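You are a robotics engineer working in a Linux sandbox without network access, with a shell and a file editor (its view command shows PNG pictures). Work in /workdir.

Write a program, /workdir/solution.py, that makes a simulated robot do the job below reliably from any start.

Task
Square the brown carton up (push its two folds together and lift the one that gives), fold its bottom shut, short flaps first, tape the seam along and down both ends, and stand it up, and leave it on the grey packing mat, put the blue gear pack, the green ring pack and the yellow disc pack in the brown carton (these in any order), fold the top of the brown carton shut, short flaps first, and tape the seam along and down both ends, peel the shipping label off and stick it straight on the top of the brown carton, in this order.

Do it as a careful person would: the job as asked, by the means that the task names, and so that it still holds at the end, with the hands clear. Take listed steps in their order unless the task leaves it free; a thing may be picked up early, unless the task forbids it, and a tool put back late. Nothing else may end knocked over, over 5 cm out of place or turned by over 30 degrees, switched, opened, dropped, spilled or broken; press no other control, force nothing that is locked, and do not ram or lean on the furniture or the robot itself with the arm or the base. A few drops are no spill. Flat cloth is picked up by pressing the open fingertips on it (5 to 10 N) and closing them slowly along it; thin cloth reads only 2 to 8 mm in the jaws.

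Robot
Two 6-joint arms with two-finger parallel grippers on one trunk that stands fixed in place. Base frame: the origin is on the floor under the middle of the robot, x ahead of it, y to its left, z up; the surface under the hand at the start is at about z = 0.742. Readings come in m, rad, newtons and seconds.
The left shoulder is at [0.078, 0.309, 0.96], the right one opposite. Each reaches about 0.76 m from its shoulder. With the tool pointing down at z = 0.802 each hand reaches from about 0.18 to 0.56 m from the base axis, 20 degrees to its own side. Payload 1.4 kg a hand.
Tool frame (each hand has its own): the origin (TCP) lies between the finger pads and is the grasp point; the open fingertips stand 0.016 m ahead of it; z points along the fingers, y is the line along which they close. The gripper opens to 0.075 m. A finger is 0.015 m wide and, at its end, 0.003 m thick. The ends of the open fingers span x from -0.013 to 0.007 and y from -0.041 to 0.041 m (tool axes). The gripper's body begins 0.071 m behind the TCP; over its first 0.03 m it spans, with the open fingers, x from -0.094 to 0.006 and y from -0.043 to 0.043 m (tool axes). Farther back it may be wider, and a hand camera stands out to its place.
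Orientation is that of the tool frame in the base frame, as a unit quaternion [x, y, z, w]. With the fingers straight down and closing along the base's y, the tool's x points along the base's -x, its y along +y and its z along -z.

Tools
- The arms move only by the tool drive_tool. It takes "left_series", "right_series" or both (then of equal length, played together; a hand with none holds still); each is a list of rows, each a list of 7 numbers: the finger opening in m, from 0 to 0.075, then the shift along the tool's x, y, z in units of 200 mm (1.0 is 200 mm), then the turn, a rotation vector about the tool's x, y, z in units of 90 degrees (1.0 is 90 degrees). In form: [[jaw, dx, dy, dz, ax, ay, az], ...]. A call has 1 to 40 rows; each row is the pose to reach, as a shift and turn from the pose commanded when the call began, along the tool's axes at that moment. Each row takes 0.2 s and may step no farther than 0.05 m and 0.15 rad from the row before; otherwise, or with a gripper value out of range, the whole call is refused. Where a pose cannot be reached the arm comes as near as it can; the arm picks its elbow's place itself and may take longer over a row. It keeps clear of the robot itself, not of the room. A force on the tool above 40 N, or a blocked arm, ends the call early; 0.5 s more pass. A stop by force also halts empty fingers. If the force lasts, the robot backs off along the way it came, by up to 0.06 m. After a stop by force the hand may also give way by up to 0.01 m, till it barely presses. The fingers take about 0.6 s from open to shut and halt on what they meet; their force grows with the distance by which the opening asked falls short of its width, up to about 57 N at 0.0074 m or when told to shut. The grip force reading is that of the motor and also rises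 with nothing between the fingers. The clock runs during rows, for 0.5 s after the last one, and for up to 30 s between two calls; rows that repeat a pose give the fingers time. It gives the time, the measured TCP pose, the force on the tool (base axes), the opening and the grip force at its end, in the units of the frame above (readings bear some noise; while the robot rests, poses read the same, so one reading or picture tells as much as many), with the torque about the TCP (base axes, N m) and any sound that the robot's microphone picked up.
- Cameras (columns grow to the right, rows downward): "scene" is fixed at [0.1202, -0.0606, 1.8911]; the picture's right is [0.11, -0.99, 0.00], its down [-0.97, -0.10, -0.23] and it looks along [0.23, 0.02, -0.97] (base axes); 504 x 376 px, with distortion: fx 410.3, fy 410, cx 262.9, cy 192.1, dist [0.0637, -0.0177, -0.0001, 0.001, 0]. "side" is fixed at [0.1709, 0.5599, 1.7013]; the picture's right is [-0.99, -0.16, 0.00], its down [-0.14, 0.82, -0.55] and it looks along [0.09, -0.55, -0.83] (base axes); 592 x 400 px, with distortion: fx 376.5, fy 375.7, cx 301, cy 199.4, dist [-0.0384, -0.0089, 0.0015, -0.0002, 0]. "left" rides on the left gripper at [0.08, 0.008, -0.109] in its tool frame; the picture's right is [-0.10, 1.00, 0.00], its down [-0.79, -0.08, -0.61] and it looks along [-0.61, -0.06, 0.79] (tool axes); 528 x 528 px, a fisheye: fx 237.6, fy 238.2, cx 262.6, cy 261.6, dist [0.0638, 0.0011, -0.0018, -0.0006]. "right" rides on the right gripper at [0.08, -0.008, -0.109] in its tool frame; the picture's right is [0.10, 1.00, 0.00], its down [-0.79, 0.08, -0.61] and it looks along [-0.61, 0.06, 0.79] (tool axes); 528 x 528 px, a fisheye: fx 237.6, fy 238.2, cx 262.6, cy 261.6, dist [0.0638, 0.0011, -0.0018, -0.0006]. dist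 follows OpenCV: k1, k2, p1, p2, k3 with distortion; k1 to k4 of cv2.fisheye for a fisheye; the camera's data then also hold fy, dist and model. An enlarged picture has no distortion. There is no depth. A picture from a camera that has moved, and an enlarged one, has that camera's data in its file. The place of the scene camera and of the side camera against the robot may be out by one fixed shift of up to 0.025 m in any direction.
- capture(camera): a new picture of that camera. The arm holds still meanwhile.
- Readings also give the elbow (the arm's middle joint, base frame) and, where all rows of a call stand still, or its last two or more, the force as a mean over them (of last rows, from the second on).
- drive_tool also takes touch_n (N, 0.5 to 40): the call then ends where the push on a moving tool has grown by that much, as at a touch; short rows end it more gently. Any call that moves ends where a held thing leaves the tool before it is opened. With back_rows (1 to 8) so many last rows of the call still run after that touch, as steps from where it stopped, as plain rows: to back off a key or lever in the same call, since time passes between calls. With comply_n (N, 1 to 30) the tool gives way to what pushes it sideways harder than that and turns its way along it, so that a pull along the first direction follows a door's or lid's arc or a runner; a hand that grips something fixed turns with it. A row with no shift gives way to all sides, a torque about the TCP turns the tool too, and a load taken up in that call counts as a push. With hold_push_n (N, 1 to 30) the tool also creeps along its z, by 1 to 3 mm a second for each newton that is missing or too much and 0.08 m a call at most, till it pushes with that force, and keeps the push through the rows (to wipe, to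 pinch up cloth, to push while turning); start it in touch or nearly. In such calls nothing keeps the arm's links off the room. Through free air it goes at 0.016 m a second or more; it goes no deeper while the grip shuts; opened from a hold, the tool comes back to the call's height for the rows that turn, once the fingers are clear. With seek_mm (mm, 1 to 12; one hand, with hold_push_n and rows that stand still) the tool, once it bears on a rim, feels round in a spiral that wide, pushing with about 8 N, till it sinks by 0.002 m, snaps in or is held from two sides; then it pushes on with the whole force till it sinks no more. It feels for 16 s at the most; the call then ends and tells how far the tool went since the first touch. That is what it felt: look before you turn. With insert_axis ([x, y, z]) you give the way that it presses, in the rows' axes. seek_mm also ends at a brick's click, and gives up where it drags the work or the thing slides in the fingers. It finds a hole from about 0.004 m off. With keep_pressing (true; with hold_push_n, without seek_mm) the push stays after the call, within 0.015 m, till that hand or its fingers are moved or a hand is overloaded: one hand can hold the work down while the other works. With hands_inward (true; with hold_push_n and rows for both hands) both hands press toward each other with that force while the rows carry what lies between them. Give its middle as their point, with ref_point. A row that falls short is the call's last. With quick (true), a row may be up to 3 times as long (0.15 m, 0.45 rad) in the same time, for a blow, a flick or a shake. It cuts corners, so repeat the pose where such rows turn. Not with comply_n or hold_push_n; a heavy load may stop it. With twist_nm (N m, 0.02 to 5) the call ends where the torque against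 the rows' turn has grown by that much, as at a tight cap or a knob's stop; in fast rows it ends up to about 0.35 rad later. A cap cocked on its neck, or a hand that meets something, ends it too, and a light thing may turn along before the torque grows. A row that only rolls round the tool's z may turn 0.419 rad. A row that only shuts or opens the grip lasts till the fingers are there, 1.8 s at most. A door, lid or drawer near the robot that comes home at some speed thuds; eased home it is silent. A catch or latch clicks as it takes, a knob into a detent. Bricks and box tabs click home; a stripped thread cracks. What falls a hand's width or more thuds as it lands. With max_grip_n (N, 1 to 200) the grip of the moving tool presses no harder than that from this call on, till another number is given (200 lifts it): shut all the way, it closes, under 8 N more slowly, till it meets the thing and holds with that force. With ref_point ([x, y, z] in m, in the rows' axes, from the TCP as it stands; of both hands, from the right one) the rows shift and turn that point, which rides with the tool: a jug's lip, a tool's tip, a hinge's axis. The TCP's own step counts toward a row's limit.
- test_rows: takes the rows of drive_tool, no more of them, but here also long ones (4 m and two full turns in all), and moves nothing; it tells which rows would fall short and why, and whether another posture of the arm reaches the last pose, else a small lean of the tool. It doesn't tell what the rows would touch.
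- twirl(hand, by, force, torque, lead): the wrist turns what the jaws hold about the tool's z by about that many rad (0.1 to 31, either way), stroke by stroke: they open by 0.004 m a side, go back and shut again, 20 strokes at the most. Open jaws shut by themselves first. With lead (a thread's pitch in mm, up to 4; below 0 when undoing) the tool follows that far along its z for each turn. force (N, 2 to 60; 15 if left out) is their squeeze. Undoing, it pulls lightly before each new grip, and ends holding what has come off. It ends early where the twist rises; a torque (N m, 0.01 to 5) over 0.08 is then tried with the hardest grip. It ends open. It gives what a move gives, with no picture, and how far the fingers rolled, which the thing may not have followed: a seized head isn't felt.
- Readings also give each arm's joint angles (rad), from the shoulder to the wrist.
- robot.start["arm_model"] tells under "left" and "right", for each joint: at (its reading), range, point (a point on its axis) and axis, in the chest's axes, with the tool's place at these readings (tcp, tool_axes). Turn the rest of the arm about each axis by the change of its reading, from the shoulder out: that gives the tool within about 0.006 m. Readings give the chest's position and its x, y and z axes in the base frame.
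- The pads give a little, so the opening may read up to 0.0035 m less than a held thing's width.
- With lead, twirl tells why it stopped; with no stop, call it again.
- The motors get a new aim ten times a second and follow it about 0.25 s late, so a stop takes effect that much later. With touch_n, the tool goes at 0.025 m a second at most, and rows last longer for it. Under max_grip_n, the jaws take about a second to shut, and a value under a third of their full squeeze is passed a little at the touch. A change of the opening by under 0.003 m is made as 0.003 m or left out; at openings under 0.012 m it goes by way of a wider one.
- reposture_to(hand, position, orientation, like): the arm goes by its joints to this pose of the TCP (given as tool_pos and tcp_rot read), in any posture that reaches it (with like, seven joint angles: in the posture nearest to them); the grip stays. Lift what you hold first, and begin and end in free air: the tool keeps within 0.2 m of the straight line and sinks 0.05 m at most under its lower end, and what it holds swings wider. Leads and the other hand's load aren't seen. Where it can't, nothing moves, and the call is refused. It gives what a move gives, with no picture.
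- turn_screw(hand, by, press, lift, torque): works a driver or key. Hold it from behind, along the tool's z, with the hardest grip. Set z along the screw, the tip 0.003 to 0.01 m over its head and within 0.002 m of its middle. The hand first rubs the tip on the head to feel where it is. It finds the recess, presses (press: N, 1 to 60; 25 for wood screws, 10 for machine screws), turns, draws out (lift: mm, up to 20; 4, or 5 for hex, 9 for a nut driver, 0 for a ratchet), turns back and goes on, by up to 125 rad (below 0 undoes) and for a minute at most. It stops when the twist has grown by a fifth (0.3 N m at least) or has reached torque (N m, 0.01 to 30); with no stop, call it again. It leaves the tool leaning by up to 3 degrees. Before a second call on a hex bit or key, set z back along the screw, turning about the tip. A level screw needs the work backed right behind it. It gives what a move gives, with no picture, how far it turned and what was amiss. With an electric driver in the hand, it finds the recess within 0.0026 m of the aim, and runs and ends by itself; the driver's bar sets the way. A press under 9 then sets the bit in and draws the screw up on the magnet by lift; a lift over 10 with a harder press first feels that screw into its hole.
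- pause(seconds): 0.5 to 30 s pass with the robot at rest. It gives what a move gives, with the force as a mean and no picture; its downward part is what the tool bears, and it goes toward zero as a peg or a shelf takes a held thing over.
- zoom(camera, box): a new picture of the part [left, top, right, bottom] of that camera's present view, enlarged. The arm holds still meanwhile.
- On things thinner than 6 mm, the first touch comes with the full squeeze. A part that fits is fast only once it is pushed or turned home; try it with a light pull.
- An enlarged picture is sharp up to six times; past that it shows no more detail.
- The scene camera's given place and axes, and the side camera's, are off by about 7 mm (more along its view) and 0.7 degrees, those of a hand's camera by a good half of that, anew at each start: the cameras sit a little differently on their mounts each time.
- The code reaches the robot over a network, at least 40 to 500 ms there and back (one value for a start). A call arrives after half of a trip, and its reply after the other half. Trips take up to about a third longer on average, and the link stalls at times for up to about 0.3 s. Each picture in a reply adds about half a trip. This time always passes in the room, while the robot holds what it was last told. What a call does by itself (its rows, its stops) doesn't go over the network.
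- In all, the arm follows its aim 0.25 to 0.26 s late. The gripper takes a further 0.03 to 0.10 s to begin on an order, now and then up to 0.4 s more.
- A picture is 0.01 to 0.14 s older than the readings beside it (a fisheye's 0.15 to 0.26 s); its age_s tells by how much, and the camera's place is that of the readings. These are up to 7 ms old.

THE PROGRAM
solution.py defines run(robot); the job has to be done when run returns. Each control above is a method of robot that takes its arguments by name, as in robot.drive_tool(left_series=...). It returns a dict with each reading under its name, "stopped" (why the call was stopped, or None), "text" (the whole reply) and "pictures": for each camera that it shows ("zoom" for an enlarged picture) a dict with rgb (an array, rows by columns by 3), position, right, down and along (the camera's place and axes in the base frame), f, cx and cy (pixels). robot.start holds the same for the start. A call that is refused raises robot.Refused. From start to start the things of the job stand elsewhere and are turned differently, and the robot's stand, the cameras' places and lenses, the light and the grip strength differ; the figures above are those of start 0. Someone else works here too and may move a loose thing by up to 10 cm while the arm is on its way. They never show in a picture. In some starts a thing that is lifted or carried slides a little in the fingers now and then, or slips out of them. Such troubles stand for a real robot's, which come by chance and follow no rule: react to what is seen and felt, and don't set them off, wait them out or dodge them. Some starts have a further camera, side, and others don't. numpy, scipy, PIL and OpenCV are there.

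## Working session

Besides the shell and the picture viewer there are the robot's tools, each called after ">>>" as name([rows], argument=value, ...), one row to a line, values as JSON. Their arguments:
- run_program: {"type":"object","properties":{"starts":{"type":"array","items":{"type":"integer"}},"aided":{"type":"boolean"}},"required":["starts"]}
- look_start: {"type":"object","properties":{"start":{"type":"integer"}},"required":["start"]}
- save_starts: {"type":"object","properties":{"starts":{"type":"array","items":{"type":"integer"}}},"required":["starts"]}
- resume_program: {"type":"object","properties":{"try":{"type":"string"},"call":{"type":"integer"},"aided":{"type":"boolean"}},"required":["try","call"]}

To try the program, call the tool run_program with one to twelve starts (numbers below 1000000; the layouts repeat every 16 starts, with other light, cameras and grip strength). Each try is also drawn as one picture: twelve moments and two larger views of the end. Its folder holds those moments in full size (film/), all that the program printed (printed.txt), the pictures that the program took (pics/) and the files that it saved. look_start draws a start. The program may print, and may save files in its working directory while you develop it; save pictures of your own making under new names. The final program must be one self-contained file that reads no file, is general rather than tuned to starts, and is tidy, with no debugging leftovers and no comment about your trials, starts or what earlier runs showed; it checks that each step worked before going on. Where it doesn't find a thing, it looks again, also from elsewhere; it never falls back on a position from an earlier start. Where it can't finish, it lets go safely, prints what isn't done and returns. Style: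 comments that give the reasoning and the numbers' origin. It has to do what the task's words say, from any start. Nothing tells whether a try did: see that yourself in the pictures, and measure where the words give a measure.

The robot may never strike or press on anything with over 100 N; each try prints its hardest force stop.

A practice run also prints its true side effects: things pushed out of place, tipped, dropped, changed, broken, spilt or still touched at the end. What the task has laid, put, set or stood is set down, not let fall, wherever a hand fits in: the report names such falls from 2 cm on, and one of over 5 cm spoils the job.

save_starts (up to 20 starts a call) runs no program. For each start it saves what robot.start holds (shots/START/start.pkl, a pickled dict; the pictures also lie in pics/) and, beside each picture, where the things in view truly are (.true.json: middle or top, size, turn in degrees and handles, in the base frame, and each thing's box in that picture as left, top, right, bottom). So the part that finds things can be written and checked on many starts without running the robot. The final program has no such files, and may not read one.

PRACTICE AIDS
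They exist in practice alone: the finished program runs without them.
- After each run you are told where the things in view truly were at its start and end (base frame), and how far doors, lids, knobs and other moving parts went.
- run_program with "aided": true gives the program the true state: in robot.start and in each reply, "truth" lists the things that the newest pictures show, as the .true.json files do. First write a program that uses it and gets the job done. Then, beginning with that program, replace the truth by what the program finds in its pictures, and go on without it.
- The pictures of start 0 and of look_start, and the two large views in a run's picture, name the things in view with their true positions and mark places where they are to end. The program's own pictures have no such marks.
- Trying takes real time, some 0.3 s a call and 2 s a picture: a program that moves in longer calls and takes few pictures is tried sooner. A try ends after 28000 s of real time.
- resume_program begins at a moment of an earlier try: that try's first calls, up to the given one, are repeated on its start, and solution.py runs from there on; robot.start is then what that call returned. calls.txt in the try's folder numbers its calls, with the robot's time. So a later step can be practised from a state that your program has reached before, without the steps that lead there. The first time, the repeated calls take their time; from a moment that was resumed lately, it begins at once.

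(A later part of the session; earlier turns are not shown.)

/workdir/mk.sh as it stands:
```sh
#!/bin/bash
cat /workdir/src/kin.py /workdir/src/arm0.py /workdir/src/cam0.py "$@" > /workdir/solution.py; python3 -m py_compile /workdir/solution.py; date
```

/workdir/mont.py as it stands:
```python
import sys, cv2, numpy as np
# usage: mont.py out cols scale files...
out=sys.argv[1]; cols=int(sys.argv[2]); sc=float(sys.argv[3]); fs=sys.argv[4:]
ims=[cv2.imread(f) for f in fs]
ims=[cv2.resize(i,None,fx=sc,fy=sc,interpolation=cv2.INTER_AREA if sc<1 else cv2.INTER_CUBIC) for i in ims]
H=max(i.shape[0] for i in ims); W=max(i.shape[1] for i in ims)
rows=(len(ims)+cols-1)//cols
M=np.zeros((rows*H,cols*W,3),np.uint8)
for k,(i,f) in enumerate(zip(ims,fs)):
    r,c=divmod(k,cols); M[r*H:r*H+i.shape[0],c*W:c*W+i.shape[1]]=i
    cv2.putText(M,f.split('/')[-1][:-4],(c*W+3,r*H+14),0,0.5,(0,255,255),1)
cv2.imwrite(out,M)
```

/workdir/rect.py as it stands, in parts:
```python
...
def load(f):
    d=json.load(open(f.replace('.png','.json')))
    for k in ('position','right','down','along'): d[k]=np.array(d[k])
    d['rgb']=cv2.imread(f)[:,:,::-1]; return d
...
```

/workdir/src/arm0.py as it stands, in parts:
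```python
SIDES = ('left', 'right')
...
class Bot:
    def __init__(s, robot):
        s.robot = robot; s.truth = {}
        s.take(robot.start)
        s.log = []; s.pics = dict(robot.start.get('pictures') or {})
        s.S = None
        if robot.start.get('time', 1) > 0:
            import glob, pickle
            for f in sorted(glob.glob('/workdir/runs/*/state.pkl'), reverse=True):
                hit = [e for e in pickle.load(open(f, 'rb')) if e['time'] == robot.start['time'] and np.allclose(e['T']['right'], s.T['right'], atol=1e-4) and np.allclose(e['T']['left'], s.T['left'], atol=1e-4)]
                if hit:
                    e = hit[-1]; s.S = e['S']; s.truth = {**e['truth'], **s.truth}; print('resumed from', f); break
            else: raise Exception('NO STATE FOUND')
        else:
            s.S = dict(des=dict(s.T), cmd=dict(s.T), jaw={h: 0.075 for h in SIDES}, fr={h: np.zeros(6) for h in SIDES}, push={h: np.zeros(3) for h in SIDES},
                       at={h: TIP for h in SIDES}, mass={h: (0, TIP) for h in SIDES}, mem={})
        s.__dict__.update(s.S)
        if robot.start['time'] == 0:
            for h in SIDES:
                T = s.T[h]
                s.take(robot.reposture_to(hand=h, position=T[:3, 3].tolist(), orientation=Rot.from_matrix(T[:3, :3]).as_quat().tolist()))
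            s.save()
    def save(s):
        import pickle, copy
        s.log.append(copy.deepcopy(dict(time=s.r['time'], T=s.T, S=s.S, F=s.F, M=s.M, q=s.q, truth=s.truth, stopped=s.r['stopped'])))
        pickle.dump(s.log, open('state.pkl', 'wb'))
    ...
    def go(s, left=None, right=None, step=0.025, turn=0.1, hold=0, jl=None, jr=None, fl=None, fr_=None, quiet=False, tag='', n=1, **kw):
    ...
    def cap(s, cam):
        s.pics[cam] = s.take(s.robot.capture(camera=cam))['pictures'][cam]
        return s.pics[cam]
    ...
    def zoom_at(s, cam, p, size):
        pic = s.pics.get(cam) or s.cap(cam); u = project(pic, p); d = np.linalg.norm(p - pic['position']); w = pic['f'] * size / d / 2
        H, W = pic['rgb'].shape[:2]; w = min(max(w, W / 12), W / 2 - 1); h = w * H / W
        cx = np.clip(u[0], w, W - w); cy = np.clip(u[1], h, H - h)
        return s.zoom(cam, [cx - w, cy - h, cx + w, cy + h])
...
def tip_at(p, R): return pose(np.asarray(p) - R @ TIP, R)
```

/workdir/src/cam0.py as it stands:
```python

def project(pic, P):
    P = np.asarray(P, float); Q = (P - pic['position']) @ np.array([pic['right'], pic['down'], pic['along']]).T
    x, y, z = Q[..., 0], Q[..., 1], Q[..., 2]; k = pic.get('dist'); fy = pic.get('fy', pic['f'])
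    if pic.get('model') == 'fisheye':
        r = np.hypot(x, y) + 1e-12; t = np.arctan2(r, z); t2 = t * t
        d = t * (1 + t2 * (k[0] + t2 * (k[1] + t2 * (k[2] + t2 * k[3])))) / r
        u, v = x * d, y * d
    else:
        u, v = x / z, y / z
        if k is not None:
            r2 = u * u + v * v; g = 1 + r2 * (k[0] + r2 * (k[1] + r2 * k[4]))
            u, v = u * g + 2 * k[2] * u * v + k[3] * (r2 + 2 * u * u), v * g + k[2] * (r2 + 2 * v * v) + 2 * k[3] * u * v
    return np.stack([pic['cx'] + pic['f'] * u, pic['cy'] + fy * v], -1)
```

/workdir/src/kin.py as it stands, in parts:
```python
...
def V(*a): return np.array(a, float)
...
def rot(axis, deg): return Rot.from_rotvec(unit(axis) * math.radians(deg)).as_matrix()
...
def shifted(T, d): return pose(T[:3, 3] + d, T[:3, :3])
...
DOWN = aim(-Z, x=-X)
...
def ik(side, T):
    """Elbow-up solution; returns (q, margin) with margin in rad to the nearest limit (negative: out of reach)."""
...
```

>>> run_program(starts=[8], aided=true)

```text
start 8: the program ran to its end; ended at 22 s after 20 calls; force stops 0; side effects: pk gun was pushed out of place; pk gun is still touched; picture: runs/010_start8/film.png
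truly, at the start (base frame, m): brown carton middle [0.385, -0.125, 0.744], turned -90.0 degrees; grey packing mat top [0.385, -0.2, 0.742], turned -90.0 degrees; blue gear pack middle [0.391, 0.185, 0.754], turned 66.0 degrees; brown carton inside top [0.34, -0.125, 0.82], turned -90.0 degrees; green ring pack middle [0.282, 0.074, 0.755], turned 126.0 degrees; yellow disc pack middle [0.48, 0.23, 0.754], turned 78.0 degrees; shipping label middle [0.481, 0.11, 0.815], turned -90.0 degrees; brown carton left bottom flap middle [0.3, -0.09, 0.75], turned to 0.0 degrees (shut 90.0, open 0.0); brown carton front bottom flap middle [0.296, -0.125, 0.744], turned to 0.0 degrees (shut 90.0, open 0.0); brown carton left wall middle [0.385, -0.09, 0.75], turned to 2.0 degrees (shut 90.0, open 0.0); brown carton back bottom flap middle [0.296, -0.275, 0.753], turned to 0.0 degrees (shut 90.0, open 0.0); brown carton back wall middle [0.385, -0.275, 0.753], turned to 178.0 degrees (shut 90.0, open 0.0); brown carton left top flap middle [0.47, -0.09, 0.75], turned to 0.0 degrees (shut 90.0, open 0.0); brown carton right bottom flap middle [0.3, -0.31, 0.746], turned to -0.0 degrees (shut 90.0, open 0.0); label feeder middle [0.541, 0.11, 0.777], turned -90.0 degrees; brown carton front top flap middle [0.474, -0.125, 0.744], turned to 0.0 degrees (shut 90.0, open 0.0)
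truly, at the end (base frame, m): brown carton middle [0.384, -0.136, 0.744], turned -89.0 degrees; grey packing mat top [0.385, -0.2, 0.742], turned -90.0 degrees; blue gear pack middle [0.391, 0.185, 0.754], turned 66.0 degrees; brown carton inside top [0.339, -0.137, 0.82], turned -89.0 degrees; green ring pack middle [0.282, 0.074, 0.755], turned 126.0 degrees; yellow disc pack middle [0.48, 0.23, 0.754], turned 78.0 degrees; shipping label middle [0.481, 0.11, 0.815], turned -90.0 degrees; brown carton left wall middle [0.383, -0.101, 0.75], turned to 2.0 degrees (shut 90.0, open 0.0); brown carton back wall middle [0.386, -0.286, 0.753], turned to 178.0 degrees (shut 90.0, open 0.0); brown carton right wall middle [0.386, -0.321, 0.746], turned to 2.0 degrees (shut 90.0, open 0.0); brown carton left bottom flap middle [0.298, -0.102, 0.75], turned to 0.0 degrees (shut 90.0, open 0.0); brown carton right top flap middle [0.471, -0.32, 0.746], turned to -0.0 degrees (shut 90.0, open 0.0); brown carton back top flap middle [0.475, -0.285, 0.753], turned to 0.0 degrees (shut 90.0, open 0.0); brown carton front bottom flap middle [0.295, -0.137, 0.744], turned to 0.0 degrees (shut 90.0, open 0.0); brown carton left top flap middle [0.468, -0.1, 0.75], turned to 0.0 degrees (shut 90.0, open 0.0); brown carton right bottom flap middle [0.301, -0.322, 0.746], turned to -0.0 degrees (shut 90.0, open 0.0)
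truly, parts that move: brown carton left bottom flap turns from 90 (shut) to 0 (open) degrees: 0 at the start, 0 to 0 on the way, 0 at the end; brown carton front bottom flap turns from 90 (shut) to 0 (open) degrees: 0 at the start, 0 to 0 on the way, 0 at the end; brown carton left wall turns from 90 (shut) to 0 (open) degrees: 2 at the start, 2 to 2 on the way, 2 at the end; brown carton back bottom flap turns from 90 (shut) to 0 (open) degrees: 0 at the start, 0 to 0 on the way, 0 at the end; brown carton back wall turns from 90 (shut) to 0 (open) degrees: 178 at the start, 178 to 178 on the way, 178 at the end; brown carton left top flap turns from 90 (shut) to 0 (open) degrees: 0 at the start, 0 to 0 on the way, 0 at the end; brown carton right bottom flap turns from 90 (shut) to 0 (open) degrees: -0 at the start, -0 to -0 on the way, -0 at the end; brown carton front top flap turns from 90 (shut) to 0 (open) degrees: 0 at the start, 0 to 0 on the way, 0 at the end
t6.3  l [0.376 0.012 0.770] e [-6 3 -3] [1 1 -0] push [1 -0 1] F [0 0 1] g0.0
t6.3  r [0.379 -0.409 0.780] e [-2 4 11] [1 2 -1] push [1 -1 -1] F [-2 6 5] g0.0
t8.1  l [0.381 0.008 0.761] e [-1 -1 18] [0 0 -0] push [4 -5 -10] F [-4 6 15] g0.0
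t8.1  r [0.382 -0.408 0.780] e [1 4 36] [3 3 -2] push [3 0 -7] F [-5 2 15] g0.0
t10.5  r [0.386 -0.380 0.781] e [5 -3 30] [2 1 -3] push [2 4 -8] F [1 -7 11] g0.0
t11.9  l [0.380 0.006 0.761] e [-2 -3 18] [-0 0 -1] push [4 -13 -15] F [-4 14 23] g0.0
t11.9  r [0.384 -0.359 0.785] e [3 18 34] [6 2 -2] push [-0 4 -4] F [0 -2 5] g0.0
178.0 [0.385, -0.385, 0.751]
t13.5  l [0.379 0.005 0.761] e [-3 -4 18] [-1 0 -1] push [4 -16 -18] F [-5 17 25] g0.0
t13.5  r [0.381 -0.344 0.785] e [0 34 34] [8 4 -2] push [-2 1 -1] F [0 0 4] g0.0
178.0 [0.385, -0.385, 0.751]
t15.1  l [0.379 0.004 0.761] e [-3 -5 18] [-1 0 -1] push [4 -20 -20] F [-4 20 28] g0.0
t15.1  r [0.380 -0.336 0.789] e [-1 42 38] [11 4 -2] push [-3 2 -0] F [0 -0 3] g0.0
178.0 [0.385, -0.385, 0.751]
t17.2  l [0.375 -0.006 0.765] e [-7 -15 22] [-3 1 -3] push [4 -22 -20] F [-1 1 2] g0.0
t17.2  r [0.381 -0.333 0.792] e [-0 44 42] [12 4 -2] push [-3 6 -0] F [-0 -1 -0] g0.0
178.0 [0.385, -0.385, 0.751]
   >> ['the right forearm leant on something, up to 8 N']
t19.0  l [0.371 -0.017 0.768] e [-11 -26 25] [-5 1 -4] push [3 -23 -19] F [-1 2 2] g0.0
t19.0  r [0.382 -0.329 0.798] e [1 49 47] [13 5 -3] push [-4 8 0] F [-0 -1 1] g0.0
178.0 [0.385, -0.387, 0.751]
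   >> ['the right forearm leant on something, up to 9 N']
t20.6  l [0.368 -0.028 0.770] e [-14 -36 27] [-7 1 -6] push [2 -24 -19] F [-1 4 3] g0.0
t20.6  r [0.383 -0.321 0.805] e [2 57 54] [16 6 -3] push [-4 9 1] F [1 -1 -0] g0.0
178.0 [0.387, -0.394, 0.751]
   >> ['the right forearm leant on something, up to 11 N']
t22.2  l [0.356 -0.044 0.772] e [-26 -52 29] [-10 2 -9] push [1 -23 -15] F [-2 4 3] g0.0
t22.2  r [0.382 -0.310 0.815] e [1 67 64] [18 8 -3] push [-5 8 1] F [1 -1 1] g0.0
178.0 [0.387, -0.396, 0.751]
```

```bash
cd /workdir; cat runs/010_start8/calls.txt | sed -n 10,16p; sed -i "s/stopped=s.r\['stopped'\])))/stopped=s.r['stopped'], text=s.r['text'])))/" src/arm0.py; python3 - <<'E'
exec(open('/workdir/rect.py').read())
import pickle
L=pickle.load(open(f'/workdir/runs/010_start8/state.pkl','rb'))
for e in L[2:]:
    h='left';print(e['time'],e['S']['cmd'][h][:3,3],e['T'][h][:3,3],ik(h,e['S']['cmd'][h])[0]-e['q'][h],e['F'][h],e['stopped'])
E
cd runs/010_start8/pics;  python3 /workdir/mont.py /workdir/tmp/a.png 2 1 $(ls *zoom.png | sed -n '1p;$p')
```

```text
10 13.6 s zoom
11 15.1 s drive_tool
12 15.2 s zoom
13 17.2 s drive_tool
14 17.3 s zoom
15 19.0 s drive_tool
16 19.1 s zoom
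8.1 [0.374  0.0084 0.7338] [0.3805 0.0077 0.761 ] [ 0.0022  0.0726  0.0254 -0.0892 -0.019  -0.0151] [-3.8  5.5 15.1] None
10.5 [0.374  0.0084 0.7338] [0.3805 0.0078 0.761 ] [ 0.0042  0.0726  0.0234 -0.0872 -0.014  -0.0151] [-3.7  6.6 17.4] None
11.9 [ 0.3643 -0.0206  0.7385] [0.3797 0.0057 0.7612] [ 0.0347  0.0859  0.0144 -0.1459 -0.0947 -0.004 ] [-4.5 13.9 23.3] None
13.5 [ 0.3586 -0.0346  0.7414] [0.3793 0.0046 0.7614] [ 0.05    0.0935  0.0099 -0.1737 -0.1371 -0.    ] [-4.6 16.7 25.3] None
15.1 [ 0.3523 -0.0481  0.7446] [0.3791 0.0035 0.7615] [ 0.0642  0.1012  0.0054 -0.2045 -0.1765  0.004 ] [-4.  20.  27.9] None
17.2 [ 0.3455 -0.0611  0.7482] [ 0.3746 -0.0063  0.7647] [ 0.0685  0.1088  0.0009 -0.2203 -0.1868  0.014 ] [-1.2  0.6  2. ] None
19.0 [ 0.3381 -0.0736  0.752 ] [ 0.3708 -0.0174  0.7682] [ 0.0737  0.1165 -0.0036 -0.2271 -0.1922  0.018 ] [-1.3  2.1  2.3] None
20.6 [ 0.3301 -0.0855  0.7561] [ 0.3679 -0.0275  0.7704] [ 0.081   0.1191 -0.006  -0.2299 -0.2005  0.0241] [-1.3  3.8  3.1] None
22.2 [ 0.3217 -0.0969  0.7603] [ 0.3562 -0.0436  0.7719] [ 0.0752  0.1148 -0.0055 -0.2367 -0.1829  0.0301] [-1.7  3.9  2.7] None
```

View /workdir/tmp/a.png

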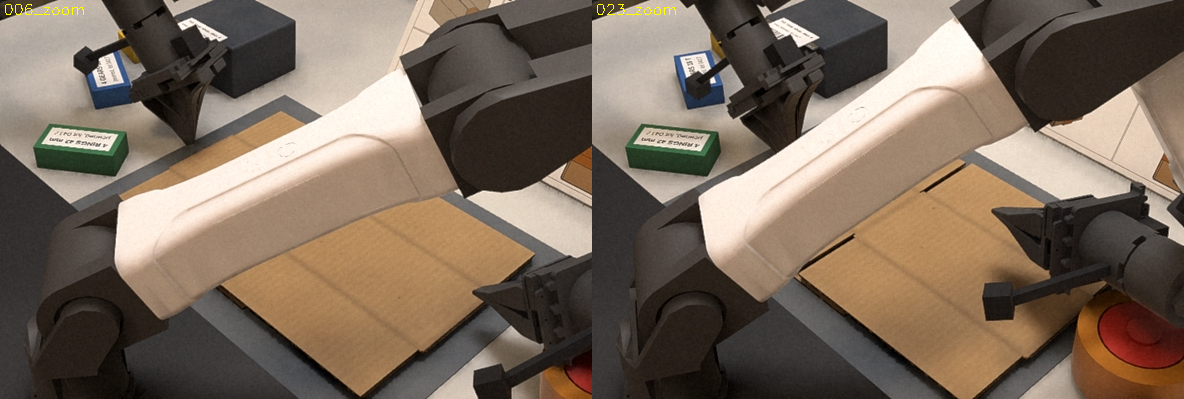

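```bash
cd /workdir; cat > exp/e3.py <<'E'

def run(robot):
    b = Bot(robot)
    RL = rot(Z,-70)@rot(Y,-35)@DOWN
    RR = rot(X,30)@rot(Y,-10)@DOWN
    b.go(left=[tip_at(V(0.385,0.0,0.9),RL), tip_at(V(0.385,-0.005,0.76),RL)], right=[tip_at(V(0.385,-0.40,0.9),RR), tip_at(V(0.385,-0.40,0.76),RR)], jl=0, jr=0)
    b.go(left=tip_at(V(0.385,-0.005,0.742),RL), right=tip_at(V(0.385,-0.40,0.740),RR), step=0.005)
    b.go(right=tip_at(V(0.385,-0.375,0.742),RR), step=0.005)
    b.zoom_at('side', V(0.385,-0.2,0.78), 0.6)
    for i in range(7):
        F=4*(i+2)
        b.go(fr_=V(0,F,0.5), fl=V(0,-F*0.7,-0.4*F), n=4)
        b.cap('side'); print(b.truth['brown carton back wall']['now'], b.truth['brown carton back wall']['pivot'])
    b.zoom_at('side', V(0.385,-0.2,0.78), 0.6)
E
./mk.sh exp/e3.py
```

```text
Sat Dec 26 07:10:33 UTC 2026
```

>>> run_program(starts=[8], aided=true)

```text
start 8: the program ran to its end; ended at 21 s after 21 calls; force stops 0; side effects: pk carton left is still touched; pk carton right is still touched; picture: runs/011_start8/film.png
truly, at the start (base frame, m): brown carton middle [0.385, -0.125, 0.744], turned -90.0 degrees; grey packing mat top [0.385, -0.2, 0.742], turned -90.0 degrees; blue gear pack middle [0.391, 0.185, 0.754], turned 66.0 degrees; brown carton inside top [0.34, -0.125, 0.82], turned -90.0 degrees; green ring pack middle [0.282, 0.074, 0.755], turned 126.0 degrees; yellow disc pack middle [0.48, 0.23, 0.754], turned 78.0 degrees; shipping label middle [0.481, 0.11, 0.815], turned -90.0 degrees; brown carton left bottom flap middle [0.3, -0.09, 0.75], turned to 0.0 degrees (shut 90.0, open 0.0); brown carton front bottom flap middle [0.296, -0.125, 0.744], turned to 0.0 degrees (shut 90.0, open 0.0);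 brown carton left wall middle [0.385, -0.09, 0.75], turned to 2.0 degrees (shut 90.0, open 0.0); brown carton back bottom flap middle [0.296, -0.275, 0.753], turned to 0.0 degrees (shut 90.0, open 0.0); brown carton back wall middle [0.385, -0.275, 0.753], turned to 178.0 degrees (shut 90.0, open 0.0); brown carton left top flap middle [0.47, -0.09, 0.75], turned to 0.0 degrees (shut 90.0, open 0.0); brown carton right bottom flap middle [0.3, -0.31, 0.746], turned to -0.0 degrees (shut 90.0, open 0.0); label feeder middle [0.541, 0.11, 0.777], turned -90.0 degrees; brown carton front top flap middle [0.474, -0.125, 0.744], turned to 0.0 degrees (shut 90.0, open 0.0)
truly, at the end (base frame, m): brown carton middle [0.385, -0.11, 0.744], turned -90.0 degrees; grey packing mat top [0.385, -0.2, 0.742], turned -90.0 degrees; blue gear pack middle [0.391, 0.185, 0.754], turned 66.0 degrees; brown carton inside top [0.34, -0.11, 0.821], turned -90.0 degrees; green ring pack middle [0.282, 0.074, 0.755], turned 126.0 degrees; yellow disc pack middle [0.48, 0.23, 0.754], turned 78.0 degrees; shipping label middle [0.481, 0.11, 0.815], turned -90.0 degrees; brown carton right wall middle [0.386, -0.295, 0.747], turned to 2.0 degrees (shut 90.0, open 0.0); brown carton left wall middle [0.384, -0.075, 0.75], turned to 2.0 degrees (shut 90.0, open 0.0); brown carton back wall middle [0.386, -0.26, 0.754], turned to 178.0 degrees (shut 90.0, open 0.0); brown carton left top flap middle [0.469, -0.075, 0.75], turned to 0.0 degrees (shut 90.0, open 0.0); brown carton left bottom flap middle [0.299, -0.076, 0.75], turned to 0.0 degrees (shut 90.0, open 0.0); brown carton right bottom flap middle [0.301, -0.296, 0.747], turned to -0.0 degrees (shut 90.0, open 0.0); brown carton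 back top flap middle [0.474, -0.26, 0.754], turned to 0.0 degrees (shut 90.0, open 0.0); brown carton front top flap middle [0.473, -0.11, 0.744], turned to 0.0 degrees (shut 90.0, open 0.0); brown carton back bottom flap middle [0.297, -0.261, 0.754], turned to 0.0 degrees (shut 90.0, open 0.0)
truly, parts that move: brown carton left bottom flap turns from 90 (shut) to 0 (open) degrees: 0 at the start, 0 to 0 on the way, 0 at the end; brown carton front bottom flap turns from 90 (shut) to 0 (open) degrees: 0 at the start, 0 to 0 on the way, 0 at the end; brown carton left wall turns from 90 (shut) to 0 (open) degrees: 2 at the start, 2 to 2 on the way, 2 at the end; brown carton back bottom flap turns from 90 (shut) to 0 (open) degrees: 0 at the start, 0 to 0 on the way, 0 at the end; brown carton back wall turns from 90 (shut) to 0 (open) degrees: 178 at the start, 178 to 178 on the way, 178 at the end; brown carton left top flap turns from 90 (shut) to 0 (open) degrees: 0 at the start, 0 to 0 on the way, 0 at the end; brown carton right bottom flap turns from 90 (shut) to 0 (open) degrees: -0 at the start, -0 to -0 on the way, -0 at the end; brown carton front top flap turns from 90 (shut) to 0 (open) degrees: 0 at the start, 0 to 0 on the way, 0 at the end
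t6.2  l [0.377 0.008 0.770] e [-5 4 -3] [1 1 1] push [1 -1 0] F [0 1 1] g0.0
t6.2  r [0.379 -0.408 0.773] e [-3 0 -0] [1 0 0] push [0 1 -1] F [1 1 1] g0.0
t7.7  l [0.382 0.004 0.762] e [-0 0 7] [0 0 1] push [2 -2 -4] F [-1 2 8] g0.0
t7.7  r [0.384 -0.410 0.754] e [1 -2 1] [-0 -1 0] push [-0 1 -2] F [0 -1 1] g0.0
t9.5  r [0.385 -0.387 0.753] e [2 -4 -3] [-0 -1 -1] push [-0 1 -1] F [2 -5 -1] g0.0
t11.1  l [0.381 0.003 0.762] e [-1 -1 7] [-0 0 1] push [1 -7 -7] F [-2 8 14] g0.0
t11.1  r [0.383 -0.384 0.753] e [1 -1 -3] [0 -0 -1] push [-1 8 0] F [3 -11 -0] g0.0
178.0 [0.386, -0.371, 0.751]
t12.7  l [0.381 0.002 0.762] e [-1 -2 7] [-0 0 1] push [1 -10 -8] F [-2 10 15] g0.0
t12.7  r [0.383 -0.382 0.753] e [0 1 -2] [0 -0 -1] push [-1 12 1] F [2 -13 -2] g0.0
178.0 [0.386, -0.371, 0.751]
t14.3  l [0.381 0.001 0.763] e [-1 -3 7] [-0 0 0] push [1 -12 -9] F [-2 13 16] g0.0
t14.3  r [0.382 -0.380 0.753] e [0 2 -3] [1 -0 -0] push [-1 16 1] F [2 -17 -2] g0.0
178.0 [0.386, -0.371, 0.751]
t16.0  l [0.380 0.001 0.763] e [-1 -3 8] [-0 0 0] push [1 -15 -10] F [-2 17 17] g0.0
t16.0  r [0.381 -0.379 0.753] e [-1 4 -3] [1 0 -0] push [-1 19 1] F [1 -20 -2] g0.0
178.0 [0.386, -0.37, 0.751]
t17.6  l [0.380 -0.001 0.763] e [-2 -4 8] [-1 0 0] push [1 -17 -12] F [-2 19 19] g0.0
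t17.6  r [0.380 -0.377 0.753] e [-3 6 -3] [1 0 -0] push [-1 23 2] F [2 -24 -2] g0.0
178.0 [0.386, -0.37, 0.751]
t19.3  l [0.380 -0.001 0.763] e [-2 -5 8] [-1 -0 0] push [1 -20 -13] F [-2 22 21] g0.0
t19.3  r [0.380 -0.375 0.753] e [-2 8 -3] [1 0 -0] push [-1 26 3] F [2 -29 -2] g0.0
178.0 [0.386, -0.37, 0.752]
t20.9  l [0.380 -0.002 0.763] e [-2 -5 8] [-1 0 0] push [1 -22 -14] F [-2 23 22] g0.0
t20.9  r [0.380 -0.374 0.753] e [-2 9 -3] [2 0 -0] push [-1 30 3] F [1 -31 -2] g0.0
178.0 [0.386, -0.37, 0.752]
```

```bash
cd /workdir; sed -n 5,14p runs/011_start8/calls.txt; cat > exp/e4.py <<'E'

def run(robot):
    b = Bot(robot)
    b.go(right=shifted(b.des['right'],V(0,0.002,0.04)), step=0.005)
    for i in range(7):
        F=3*(i+6)
        b.go(fr_=V(0,F,-0.08*F), fl=V(0,-F*0.7,-0.3*F), n=4)
        b.cap('side'); print(b.truth['brown carton back wall']['now'], b.truth['brown carton back wall']['pivot'])
        if b.truth['brown carton back wall']['now']<170: break
    b.zoom_at('side', V(0.385,-0.2,0.78), 0.6)
E
./mk.sh exp/e4.py
```

```text
5 9.5 s drive_tool
6 9.6 s zoom
7 11.1 s drive_tool
8 11.2 s capture
9 12.7 s drive_tool
10 12.8 s capture
11 14.3 s drive_tool
12 14.4 s capture
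13 16.0 s drive_tool
14 16.1 s capture
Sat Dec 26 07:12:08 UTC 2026
```

>>> resume_program(try="011_start8", call=11, aided=true)

```text
start 8: the program crashed; ended at 14 s after 0 calls; force stops 0; side effects: pk carton left is still touched; pk carton right is still touched; picture: runs/012_start8/film.png
truly, at the start (base frame, m): brown carton middle [0.385, -0.125, 0.744], turned -90.0 degrees; grey packing mat top [0.385, -0.2, 0.742], turned -90.0 degrees; blue gear pack middle [0.391, 0.185, 0.754], turned 66.0 degrees; brown carton inside top [0.34, -0.125, 0.82], turned -90.0 degrees; green ring pack middle [0.282, 0.074, 0.755], turned 126.0 degrees; yellow disc pack middle [0.48, 0.23, 0.754], turned 78.0 degrees; shipping label middle [0.481, 0.11, 0.815], turned -90.0 degrees; brown carton left bottom flap middle [0.3, -0.09, 0.75], turned to 0.0 degrees (shut 90.0, open 0.0); brown carton front bottom flap middle [0.296, -0.125, 0.744], turned to 0.0 degrees (shut 90.0, open 0.0); brown carton left wall middle [0.385, -0.09, 0.75], turned to 2.0 degrees (shut 90.0, open 0.0); brown carton back bottom flap middle [0.296, -0.275, 0.753], turned to 0.0 degrees (shut 90.0, open 0.0); brown carton back wall middle [0.385, -0.275, 0.753], turned to 178.0 degrees (shut 90.0, open 0.0); brown carton left top flap middle [0.47, -0.09, 0.75], turned to 0.0 degrees (shut 90.0, open 0.0); brown carton right bottom flap middle [0.3, -0.31, 0.746], turned to -0.0 degrees (shut 90.0, open 0.0); label feeder middle [0.541, 0.11, 0.777], turned -90.0 degrees; brown carton front top flap middle [0.474, -0.125, 0.744], turned to 0.0 degrees (shut 90.0, open 0.0)
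truly, at the end (base frame, m): brown carton middle [0.385, -0.111, 0.744], turned -90.0 degrees; grey packing mat top [0.385, -0.2, 0.742], turned -90.0 degrees; blue gear pack middle [0.391, 0.185, 0.754], turned 66.0 degrees; brown carton inside top [0.34, -0.111, 0.82], turned -90.0 degrees; green ring pack middle [0.282, 0.074, 0.755], turned 126.0 degrees; yellow disc pack middle [0.48, 0.23, 0.754], turned 78.0 degrees; shipping label middle [0.481, 0.11, 0.815], turned -90.0 degrees; brown carton right wall middle [0.386, -0.296, 0.746], turned to 2.0 degrees (shut 90.0, open 0.0); brown carton left wall middle [0.384, -0.076, 0.75], turned to 2.0 degrees (shut 90.0, open 0.0); brown carton right top flap middle [0.471, -0.295, 0.746], turned to -0.0 degrees (shut 90.0, open 0.0); brown carton back wall middle [0.385, -0.261, 0.753], turned to 178.0 degrees (shut 90.0, open 0.0); brown carton left top flap middle [0.469, -0.075, 0.75], turned to 0.0 degrees (shut 90.0, open 0.0); brown carton left bottom flap middle [0.299, -0.076, 0.75], turned to 0.0 degrees (shut 90.0, open 0.0); brown carton right bottom flap middle [0.301, -0.296, 0.746], turned to -0.0 degrees (shut 90.0, open 0.0); brown carton back top flap middle [0.474, -0.26, 0.753], turned to 0.0 degrees (shut 90.0, open 0.0); brown carton back bottom flap middle [0.297, -0.261, 0.753], turned to 0.0 degrees (shut 90.0, open 0.0)
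truly, parts that move: brown carton left bottom flap turns from 90 (shut) to 0 (open) degrees: 0 at the start, 0 to 0 on the way, 0 at the end; brown carton front bottom flap turns from 90 (shut) to 0 (open) degrees: 0 at the start, 0 to 0 on the way, 0 at the end; brown carton left wall turns from 90 (shut) to 0 (open) degrees: 2 at the start, 2 to 2 on the way, 2 at the end; brown carton back bottom flap turns from 90 (shut) to 0 (open) degrees: 0 at the start, 0 to 0 on the way, 0 at the end; brown carton back wall turns from 90 (shut) to 0 (open) degrees: 178 at the start, 178 to 178 on the way, 178 at the end; brown carton left top flap turns from 90 (shut) to 0 (open) degrees: 0 at the start, 0 to 0 on the way, 0 at the end; brown carton right bottom flap turns from 90 (shut) to 0 (open) degrees: -0 at the start, -0 to -0 on the way, -0 at the end; brown carton front top flap turns from 90 (shut) to 0 (open) degrees: 0 at the start, 0 to 0 on the way, 0 at the end
Traceback (most recent call last):
  File "solution.py", line 207, in run
    b = Bot(robot)
  File "solution.py", line 88, in __init__
    else: raise Exception('NO STATE FOUND')
          ^^^^^^^^^^^^^^^^^^^^^^^^^^^^^^^^^
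Exception: NO STATE FOUND
```

```bash
cd /workdir; ls -la runs/011_start8 runs/012_start8; cat runs/012_start8/calls.txt | tail -3; python3 - <<'E'
s=open('/workdir/src/arm0.py').read()
s=s.replace("""            for f in sorted(glob.glob('/workdir/runs/*/state.pkl'), reverse=True):
                hit = [e for e in pickle.load(open(f, 'rb')) if e['time'] == robot.start['time'] and np.allclose(e['T']['right'], s.T['right'], atol=1e-4) and np.allclose(e['T']['left'], s.T['left'], atol=1e-4)]
                if hit:
                    e = hit[-1]; s.S = e['S']; s.truth = {**e['truth'], **s.truth}; print('resumed from', f); break
            else: raise Exception('NO STATE FOUND')
""","""            best = (9, None, None)
            for f in sorted(glob.glob('/workdir/runs/*/state.pkl'), reverse=True)[:40]:
                for e in pickle.load(open(f, 'rb')):
                    d = 0.01 * abs(e['time'] - robot.start['time']) + sum(abs(e['T'][h] - s.T[h]).max() for h in SIDES)
                    if d < best[0] and 'S' in e: best = (d, e, f)
            print('resumed', robot.start['time'], best[0], best[2], best[1]['time'])
            e = best[1]; s.S = e['S']; s.truth = {**e['truth'], **s.truth}
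""")
open('/workdir/src/arm0.py','w').write(s)
E
./mk.sh exp/e4.py
```

```text
runs/011_start8:
total 1068
drwxr-xr-x  4 agent agent   4096 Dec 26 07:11 .
drwxr-xr-x 14 agent agent   4096 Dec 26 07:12 ..
-rw-r--r--  1 agent agent    397 Jan  1  1970 calls.txt
drwxr-xr-x  2 agent agent   4096 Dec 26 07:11 film
-rw-r--r--  1 agent agent 976167 Jan  1  1970 film.png
drwxr-xr-x  2 agent agent   4096 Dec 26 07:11 pics
-rw-r--r--  1 agent agent   1779 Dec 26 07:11 printed.txt
-rw-r--r--  1 agent agent  12387 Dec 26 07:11 solution.py
-rw-r--r--  1 agent agent  69875 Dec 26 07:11 state.pkl

runs/012_start8:
total 948
drwxr-xr-x  3 agent agent   4096 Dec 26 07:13 .
drwxr-xr-x 14 agent agent   4096 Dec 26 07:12 ..
-rw-r--r--  1 agent agent    208 Jan  1  1970 calls.txt
drwxr-xr-x  2 agent agent   4096 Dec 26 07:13 film
-rw-r--r--  1 agent agent 936205 Jan  1  1970 film.png
-rw-r--r--  1 agent agent    467 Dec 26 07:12 printed.txt
-rw-r--r--  1 agent agent  12083 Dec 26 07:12 solution.py
9 12.7 s drive_tool
10 12.8 s capture
11 14.3 s drive_tool
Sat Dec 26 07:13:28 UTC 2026
```

>>> resume_program(try="011_start8", call=11, aided=true)

```text
start 8: the program ran to its end; ended at 28 s after 16 calls; force stops 0; side effects: pk carton left is still touched; pk carton right is still touched; picture: runs/013_start8/film.png
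truly, at the start (base frame, m): brown carton middle [0.385, -0.125, 0.744], turned -90.0 degrees; grey packing mat top [0.385, -0.2, 0.742], turned -90.0 degrees; blue gear pack middle [0.391, 0.185, 0.754], turned 66.0 degrees; brown carton inside top [0.34, -0.125, 0.82], turned -90.0 degrees; green ring pack middle [0.282, 0.074, 0.755], turned 126.0 degrees; yellow disc pack middle [0.48, 0.23, 0.754], turned 78.0 degrees; shipping label middle [0.481, 0.11, 0.815], turned -90.0 degrees; brown carton left bottom flap middle [0.3, -0.09, 0.75], turned to 0.0 degrees (shut 90.0, open 0.0); brown carton front bottom flap middle [0.296, -0.125, 0.744], turned to 0.0 degrees (shut 90.0, open 0.0); brown carton left wall middle [0.385, -0.09, 0.75], turned to 2.0 degrees (shut 90.0, open 0.0); brown carton back bottom flap middle [0.296, -0.275, 0.753], turned to 0.0 degrees (shut 90.0, open 0.0); brown carton back wall middle [0.385, -0.275, 0.753], turned to 178.0 degrees (shut 90.0, open 0.0); brown carton left top flap middle [0.47, -0.09, 0.75], turned to 0.0 degrees (shut 90.0, open 0.0); brown carton right bottom flap middle [0.3, -0.31, 0.746], turned to -0.0 degrees (shut 90.0, open 0.0); label feeder middle [0.541, 0.11, 0.777], turned -90.0 degrees; brown carton front top flap middle [0.474, -0.125, 0.744], turned to 0.0 degrees (shut 90.0, open 0.0)
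truly, at the end (base frame, m): brown carton middle [0.386, -0.108, 0.76], turned -89.0 degrees; grey packing mat top [0.385, -0.2, 0.742], turned -90.0 degrees; blue gear pack middle [0.391, 0.185, 0.754], turned 66.0 degrees; brown carton inside top [0.341, -0.097, 0.836], turned -89.0 degrees; green ring pack middle [0.282, 0.074, 0.755], turned 126.0 degrees; yellow disc pack middle [0.48, 0.23, 0.754], turned 78.0 degrees; shipping label middle [0.481, 0.11, 0.815], turned -90.0 degrees; brown carton left wall middle [0.386, -0.073, 0.761], turned to 2.1 degrees (shut 90.0, open 0.0); brown carton right wall middle [0.388, -0.291, 0.79], turned to 2.0 degrees (shut 90.0, open 0.0); brown carton left top flap middle [0.471, -0.072, 0.761], turned to 0.0 degrees (shut 90.0, open 0.0); brown carton back wall middle [0.387, -0.255, 0.791], turned to 178.0 degrees (shut 90.0, open 0.0); brown carton left bottom flap middle [0.301, -0.073, 0.761], turned to 0.0 degrees (shut 90.0, open 0.0); brown carton right bottom flap middle [0.303, -0.292, 0.79], turned to -0.0 degrees (shut 90.0, open 0.0); brown carton back top flap middle [0.476, -0.254, 0.791], turned to 0.0 degrees (shut 90.0, open 0.0); brown carton front top flap middle [0.475, -0.107, 0.76], turned to 0.0 degrees (shut 90.0, open 0.0); brown carton front bottom flap middle [0.297, -0.109, 0.76], turned to 0.0 degrees (shut 90.0, open 0.0)
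truly, parts that move: brown carton left bottom flap turns from 90 (shut) to 0 (open) degrees: 0 at the start, 0 to 0 on the way, 0 at the end; brown carton front bottom flap turns from 90 (shut) to 0 (open) degrees: 0 at the start, 0 to 0 on the way, 0 at the end; brown carton left wall turns from 90 (shut) to 0 (open) degrees: 2 at the start, 2 to 2.1 on the way, 2.1 at the end; brown carton back bottom flap turns from 90 (shut) to 0 (open) degrees: 0 at the start, 0 to 0 on the way, 0 at the end; brown carton back wall turns from 90 (shut) to 0 (open) degrees: 178 at the start, 178 to 178 on the way, 178 at the end; brown carton left top flap turns from 90 (shut) to 0 (open) degrees: 0 at the start, 0 to 0 on the way, 0 at the end; brown carton right bottom flap turns from 90 (shut) to 0 (open) degrees: -0 at the start, -0 to -0 on the way, -0 at the end; brown carton front top flap turns from 90 (shut) to 0 (open) degrees: 0 at the start, 0 to 0 on the way, 0 at the end
resumed 14.3 0.0036629038497194913 /workdir/runs/011_start8/state.pkl 14.3
t16.7  r [0.382 -0.377 0.799] e [-0 4 3] [2 0 -1] push [0 16 -2] F [-0 -16 0] g0.0
t18.1  l [0.381 0.001 0.763] e [-1 -3 8] [-0 0 1] push [1 -14 -8] F [-2 14 15] g0.0
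t18.1  r [0.382 -0.376 0.799] e [-0 5 4] [2 0 -1] push [0 18 -4] F [0 -18 -0] g0.0
178.0 [0.386, -0.367, 0.798]
t19.8  l [0.381 0.000 0.763] e [-1 -3 8] [-1 -0 0] push [1 -15 -9] F [-1 18 18] g0.0
t19.8  r [0.382 -0.375 0.799] e [-0 6 4] [2 0 -1] push [0 21 -4] F [0 -21 1] g0.0
178.0 [0.386, -0.367, 0.798]
t21.4  l [0.381 -0.000 0.763] e [-1 -4 8] [-1 -0 0] push [1 -17 -9] F [-1 19 17] g0.0
t21.4  r [0.382 -0.374 0.800] e [-0 7 4] [2 0 -1] push [-0 23 -4] F [0 -23 2] g0.0
178.0 [0.386, -0.366, 0.799]
t23.0  l [0.381 -0.001 0.763] e [-1 -4 8] [-1 -0 0] push [1 -19 -10] F [-1 21 18] g0.0
t23.0  r [0.382 -0.372 0.800] e [-1 9 5] [3 1 -0] push [-0 26 -4] F [1 -27 1] g0.0
178.0 [0.386, -0.366, 0.8]
t24.6  l [0.381 -0.001 0.764] e [-1 -5 9] [-1 -0 1] push [1 -22 -11] F [-2 24 20] g0.0
t24.6  r [0.381 -0.371 0.801] e [-1 10 6] [3 1 -0] push [-0 29 -4] F [0 -29 2] g0.0
178.0 [0.387, -0.366, 0.801]
t26.2  l [0.381 -0.001 0.764] e [-1 -5 9] [-1 -0 0] push [1 -24 -12] F [-2 26 20] g0.0
t26.2  r [0.382 -0.369 0.803] e [-0 12 8] [4 1 -0] push [-0 32 -4] F [1 -32 3] g0.0
178.0 [0.388, -0.365, 0.803]
t27.8  l [0.382 -0.001 0.764] e [-0 -5 9] [-1 -0 0] push [1 -26 -13] F [-2 28 22] g0.0
t27.8  r [0.382 -0.367 0.805] e [-0 14 9] [4 1 -0] push [-0 34 -4] F [-1 -35 2] g0.0
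178.0 [0.388, -0.364, 0.805]
```

```bash
cd /workdir; cat > exp/e6.py <<'E'

def run(robot):
    b = Bot(robot)
    R = rot(Y,-20)@DOWN
    b.go(right=[tip_at(V(0.30,-0.35,0.9),R), tip_at(V(0.285,-0.40,0.765),R)])
    b.cap('right')
    b.zoom_at('right', V(0.30,-0.385,0.75), 0.1)
    b.zoom_at('right', V(0.34,-0.385,0.75), 0.05)
    b.go(right=[tip_at(V(0.26,-0.40,0.80),R), tip_at(V(0.22,-0.17,0.80),R), tip_at(V(0.22,-0.17,0.745),R)])
    b.cap('right')
    b.zoom_at('right', V(0.26,-0.17,0.75), 0.08)
    b.zoom_at('side', V(0.26,-0.385,0.75), 0.1)
    b.zoom_at('side', V(0.26,-0.2,0.75), 0.1)
E
./mk.sh exp/e6.py
```

```text
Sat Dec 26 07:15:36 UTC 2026
```

>>> run_program(starts=[8], aided=true)

```text
start 8: the program ran to its end; ended at 8 s after 11 calls; force stops 0; side effects: none; picture: runs/014_start8/film.png
truly, at the start (base frame, m): brown carton middle [0.385, -0.125, 0.744], turned -90.0 degrees; grey packing mat top [0.385, -0.2, 0.742], turned -90.0 degrees; blue gear pack middle [0.391, 0.185, 0.754], turned 66.0 degrees; brown carton inside top [0.34, -0.125, 0.82], turned -90.0 degrees; green ring pack middle [0.282, 0.074, 0.755], turned 126.0 degrees; yellow disc pack middle [0.48, 0.23, 0.754], turned 78.0 degrees; shipping label middle [0.481, 0.11, 0.815], turned -90.0 degrees; brown carton left bottom flap middle [0.3, -0.09, 0.75], turned to 0.0 degrees (shut 90.0, open 0.0); brown carton front bottom flap middle [0.296, -0.125, 0.744], turned to 0.0 degrees (shut 90.0, open 0.0); brown carton left wall middle [0.385, -0.09, 0.75], turned to 2.0 degrees (shut 90.0, open 0.0); brown carton back bottom flap middle [0.296, -0.275, 0.753], turned to 0.0 degrees (shut 90.0, open 0.0); brown carton back wall middle [0.385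, -0.275, 0.753], turned to 178.0 degrees (shut 90.0, open 0.0); brown carton left top flap middle [0.47, -0.09, 0.75], turned to 0.0 degrees (shut 90.0, open 0.0); brown carton right bottom flap middle [0.3, -0.31, 0.746], turned to -0.0 degrees (shut 90.0, open 0.0); label feeder middle [0.541, 0.11, 0.777], turned -90.0 degrees; brown carton front top flap middle [0.474, -0.125, 0.744], turned to 0.0 degrees (shut 90.0, open 0.0)
truly, at the end (base frame, m): brown carton middle [0.385, -0.125, 0.744], turned -90.0 degrees; grey packing mat top [0.385, -0.2, 0.742], turned -90.0 degrees; blue gear pack middle [0.391, 0.185, 0.754], turned 66.0 degrees; brown carton inside top [0.34, -0.125, 0.82], turned -90.0 degrees; green ring pack middle [0.282, 0.074, 0.755], turned 126.0 degrees; yellow disc pack middle [0.48, 0.23, 0.754], turned 78.0 degrees; shipping label middle [0.481, 0.11, 0.815], turned -90.0 degrees; brown carton right bottom flap middle [0.3, -0.31, 0.746], turned to -0.0 degrees (shut 90.0, open 0.0); brown carton back bottom flap middle [0.296, -0.275, 0.753], turned to 0.0 degrees (shut 90.0, open 0.0); brown carton right wall middle [0.385, -0.31, 0.746], turned to 2.0 degrees (shut 90.0, open 0.0); brown carton back wall middle [0.385, -0.275, 0.753], turned to 178.0 degrees (shut 90.0, open 0.0); brown carton front bottom flap middle [0.296, -0.125, 0.744], turned to 0.0 degrees (shut 90.0, open 0.0); brown carton right top flap middle [0.47, -0.31, 0.746], turned to -0.0 degrees (shut 90.0, open 0.0); brown carton back top flap middle [0.474, -0.275, 0.753], turned to 0.0 degrees (shut 90.0, open 0.0); red tape gun middle [0.369, -0.541, 0.769], turned 10.0 degrees; brown carton left bottom flap middle [0.3, -0.09, 0.75], turned to 0.0 degrees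 (shut 90.0, open 0.0)
truly, parts that move: brown carton left bottom flap turns from 90 (shut) to 0 (open) degrees: 0 at the start, 0 to 0 on the way, 0 at the end; brown carton front bottom flap turns from 90 (shut) to 0 (open) degrees: 0 at the start, 0 to 0 on the way, 0 at the end; brown carton left wall turns from 90 (shut) to 0 (open) degrees: 2 at the start, 2 to 2 on the way, 2 at the end; brown carton back bottom flap turns from 90 (shut) to 0 (open) degrees: 0 at the start, 0 to 0 on the way, 0 at the end; brown carton back wall turns from 90 (shut) to 0 (open) degrees: 178 at the start, 178 to 178 on the way, 178 at the end; brown carton left top flap turns from 90 (shut) to 0 (open) degrees: 0 at the start, 0 to 0 on the way, 0 at the end; brown carton right bottom flap turns from 90 (shut) to 0 (open) degrees: -0 at the start, -0 to -0 on the way, -0 at the end; brown carton front top flap turns from 90 (shut) to 0 (open) degrees: 0 at the start, 0 to 0 on the way, 0 at the end
   >> ["right hand out of reach, approached as far as the arm can: row 15 (row 15: the arm would meet the robot's body; short by 0.02 m and 0.0 rad)"]
t5.2  r [0.279 -0.392 0.797] e [0 0 0] [0 0 0] push [-3 1 10] F [0 -1 2] g75.0
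   >> ["right hand out of reach, approached as far as the arm can: row 5 (row 5: the arm would meet the robot's body; short by 0.014 m and 0.017 rad)"]
t7.4  r [0.243 -0.343 0.810] e [0 0 0] [0 0 0] push [-3 1 12] F [2 -2 -1] g75.0
```

```bash
cd /workdir; cat > lastm.sh <<'E'
#!/bin/bash
# lastm.sh cols scale [glob] [sed range]: montage of the newest run's own pictures -> tmp/a.png
d=$(ls -d /workdir/runs/* | sort -V | tail -1); cd $d/pics
python3 /workdir/mont.py /workdir/tmp/a.png $1 $2 $(ls ${3:-*.png} | grep -v '^000' | sed -n "${4:-p}")
E
chmod +x lastm.sh; ./lastm.sh 3 1 '*.png' '1,3p;5,7p'
```

```text
(no output)
```

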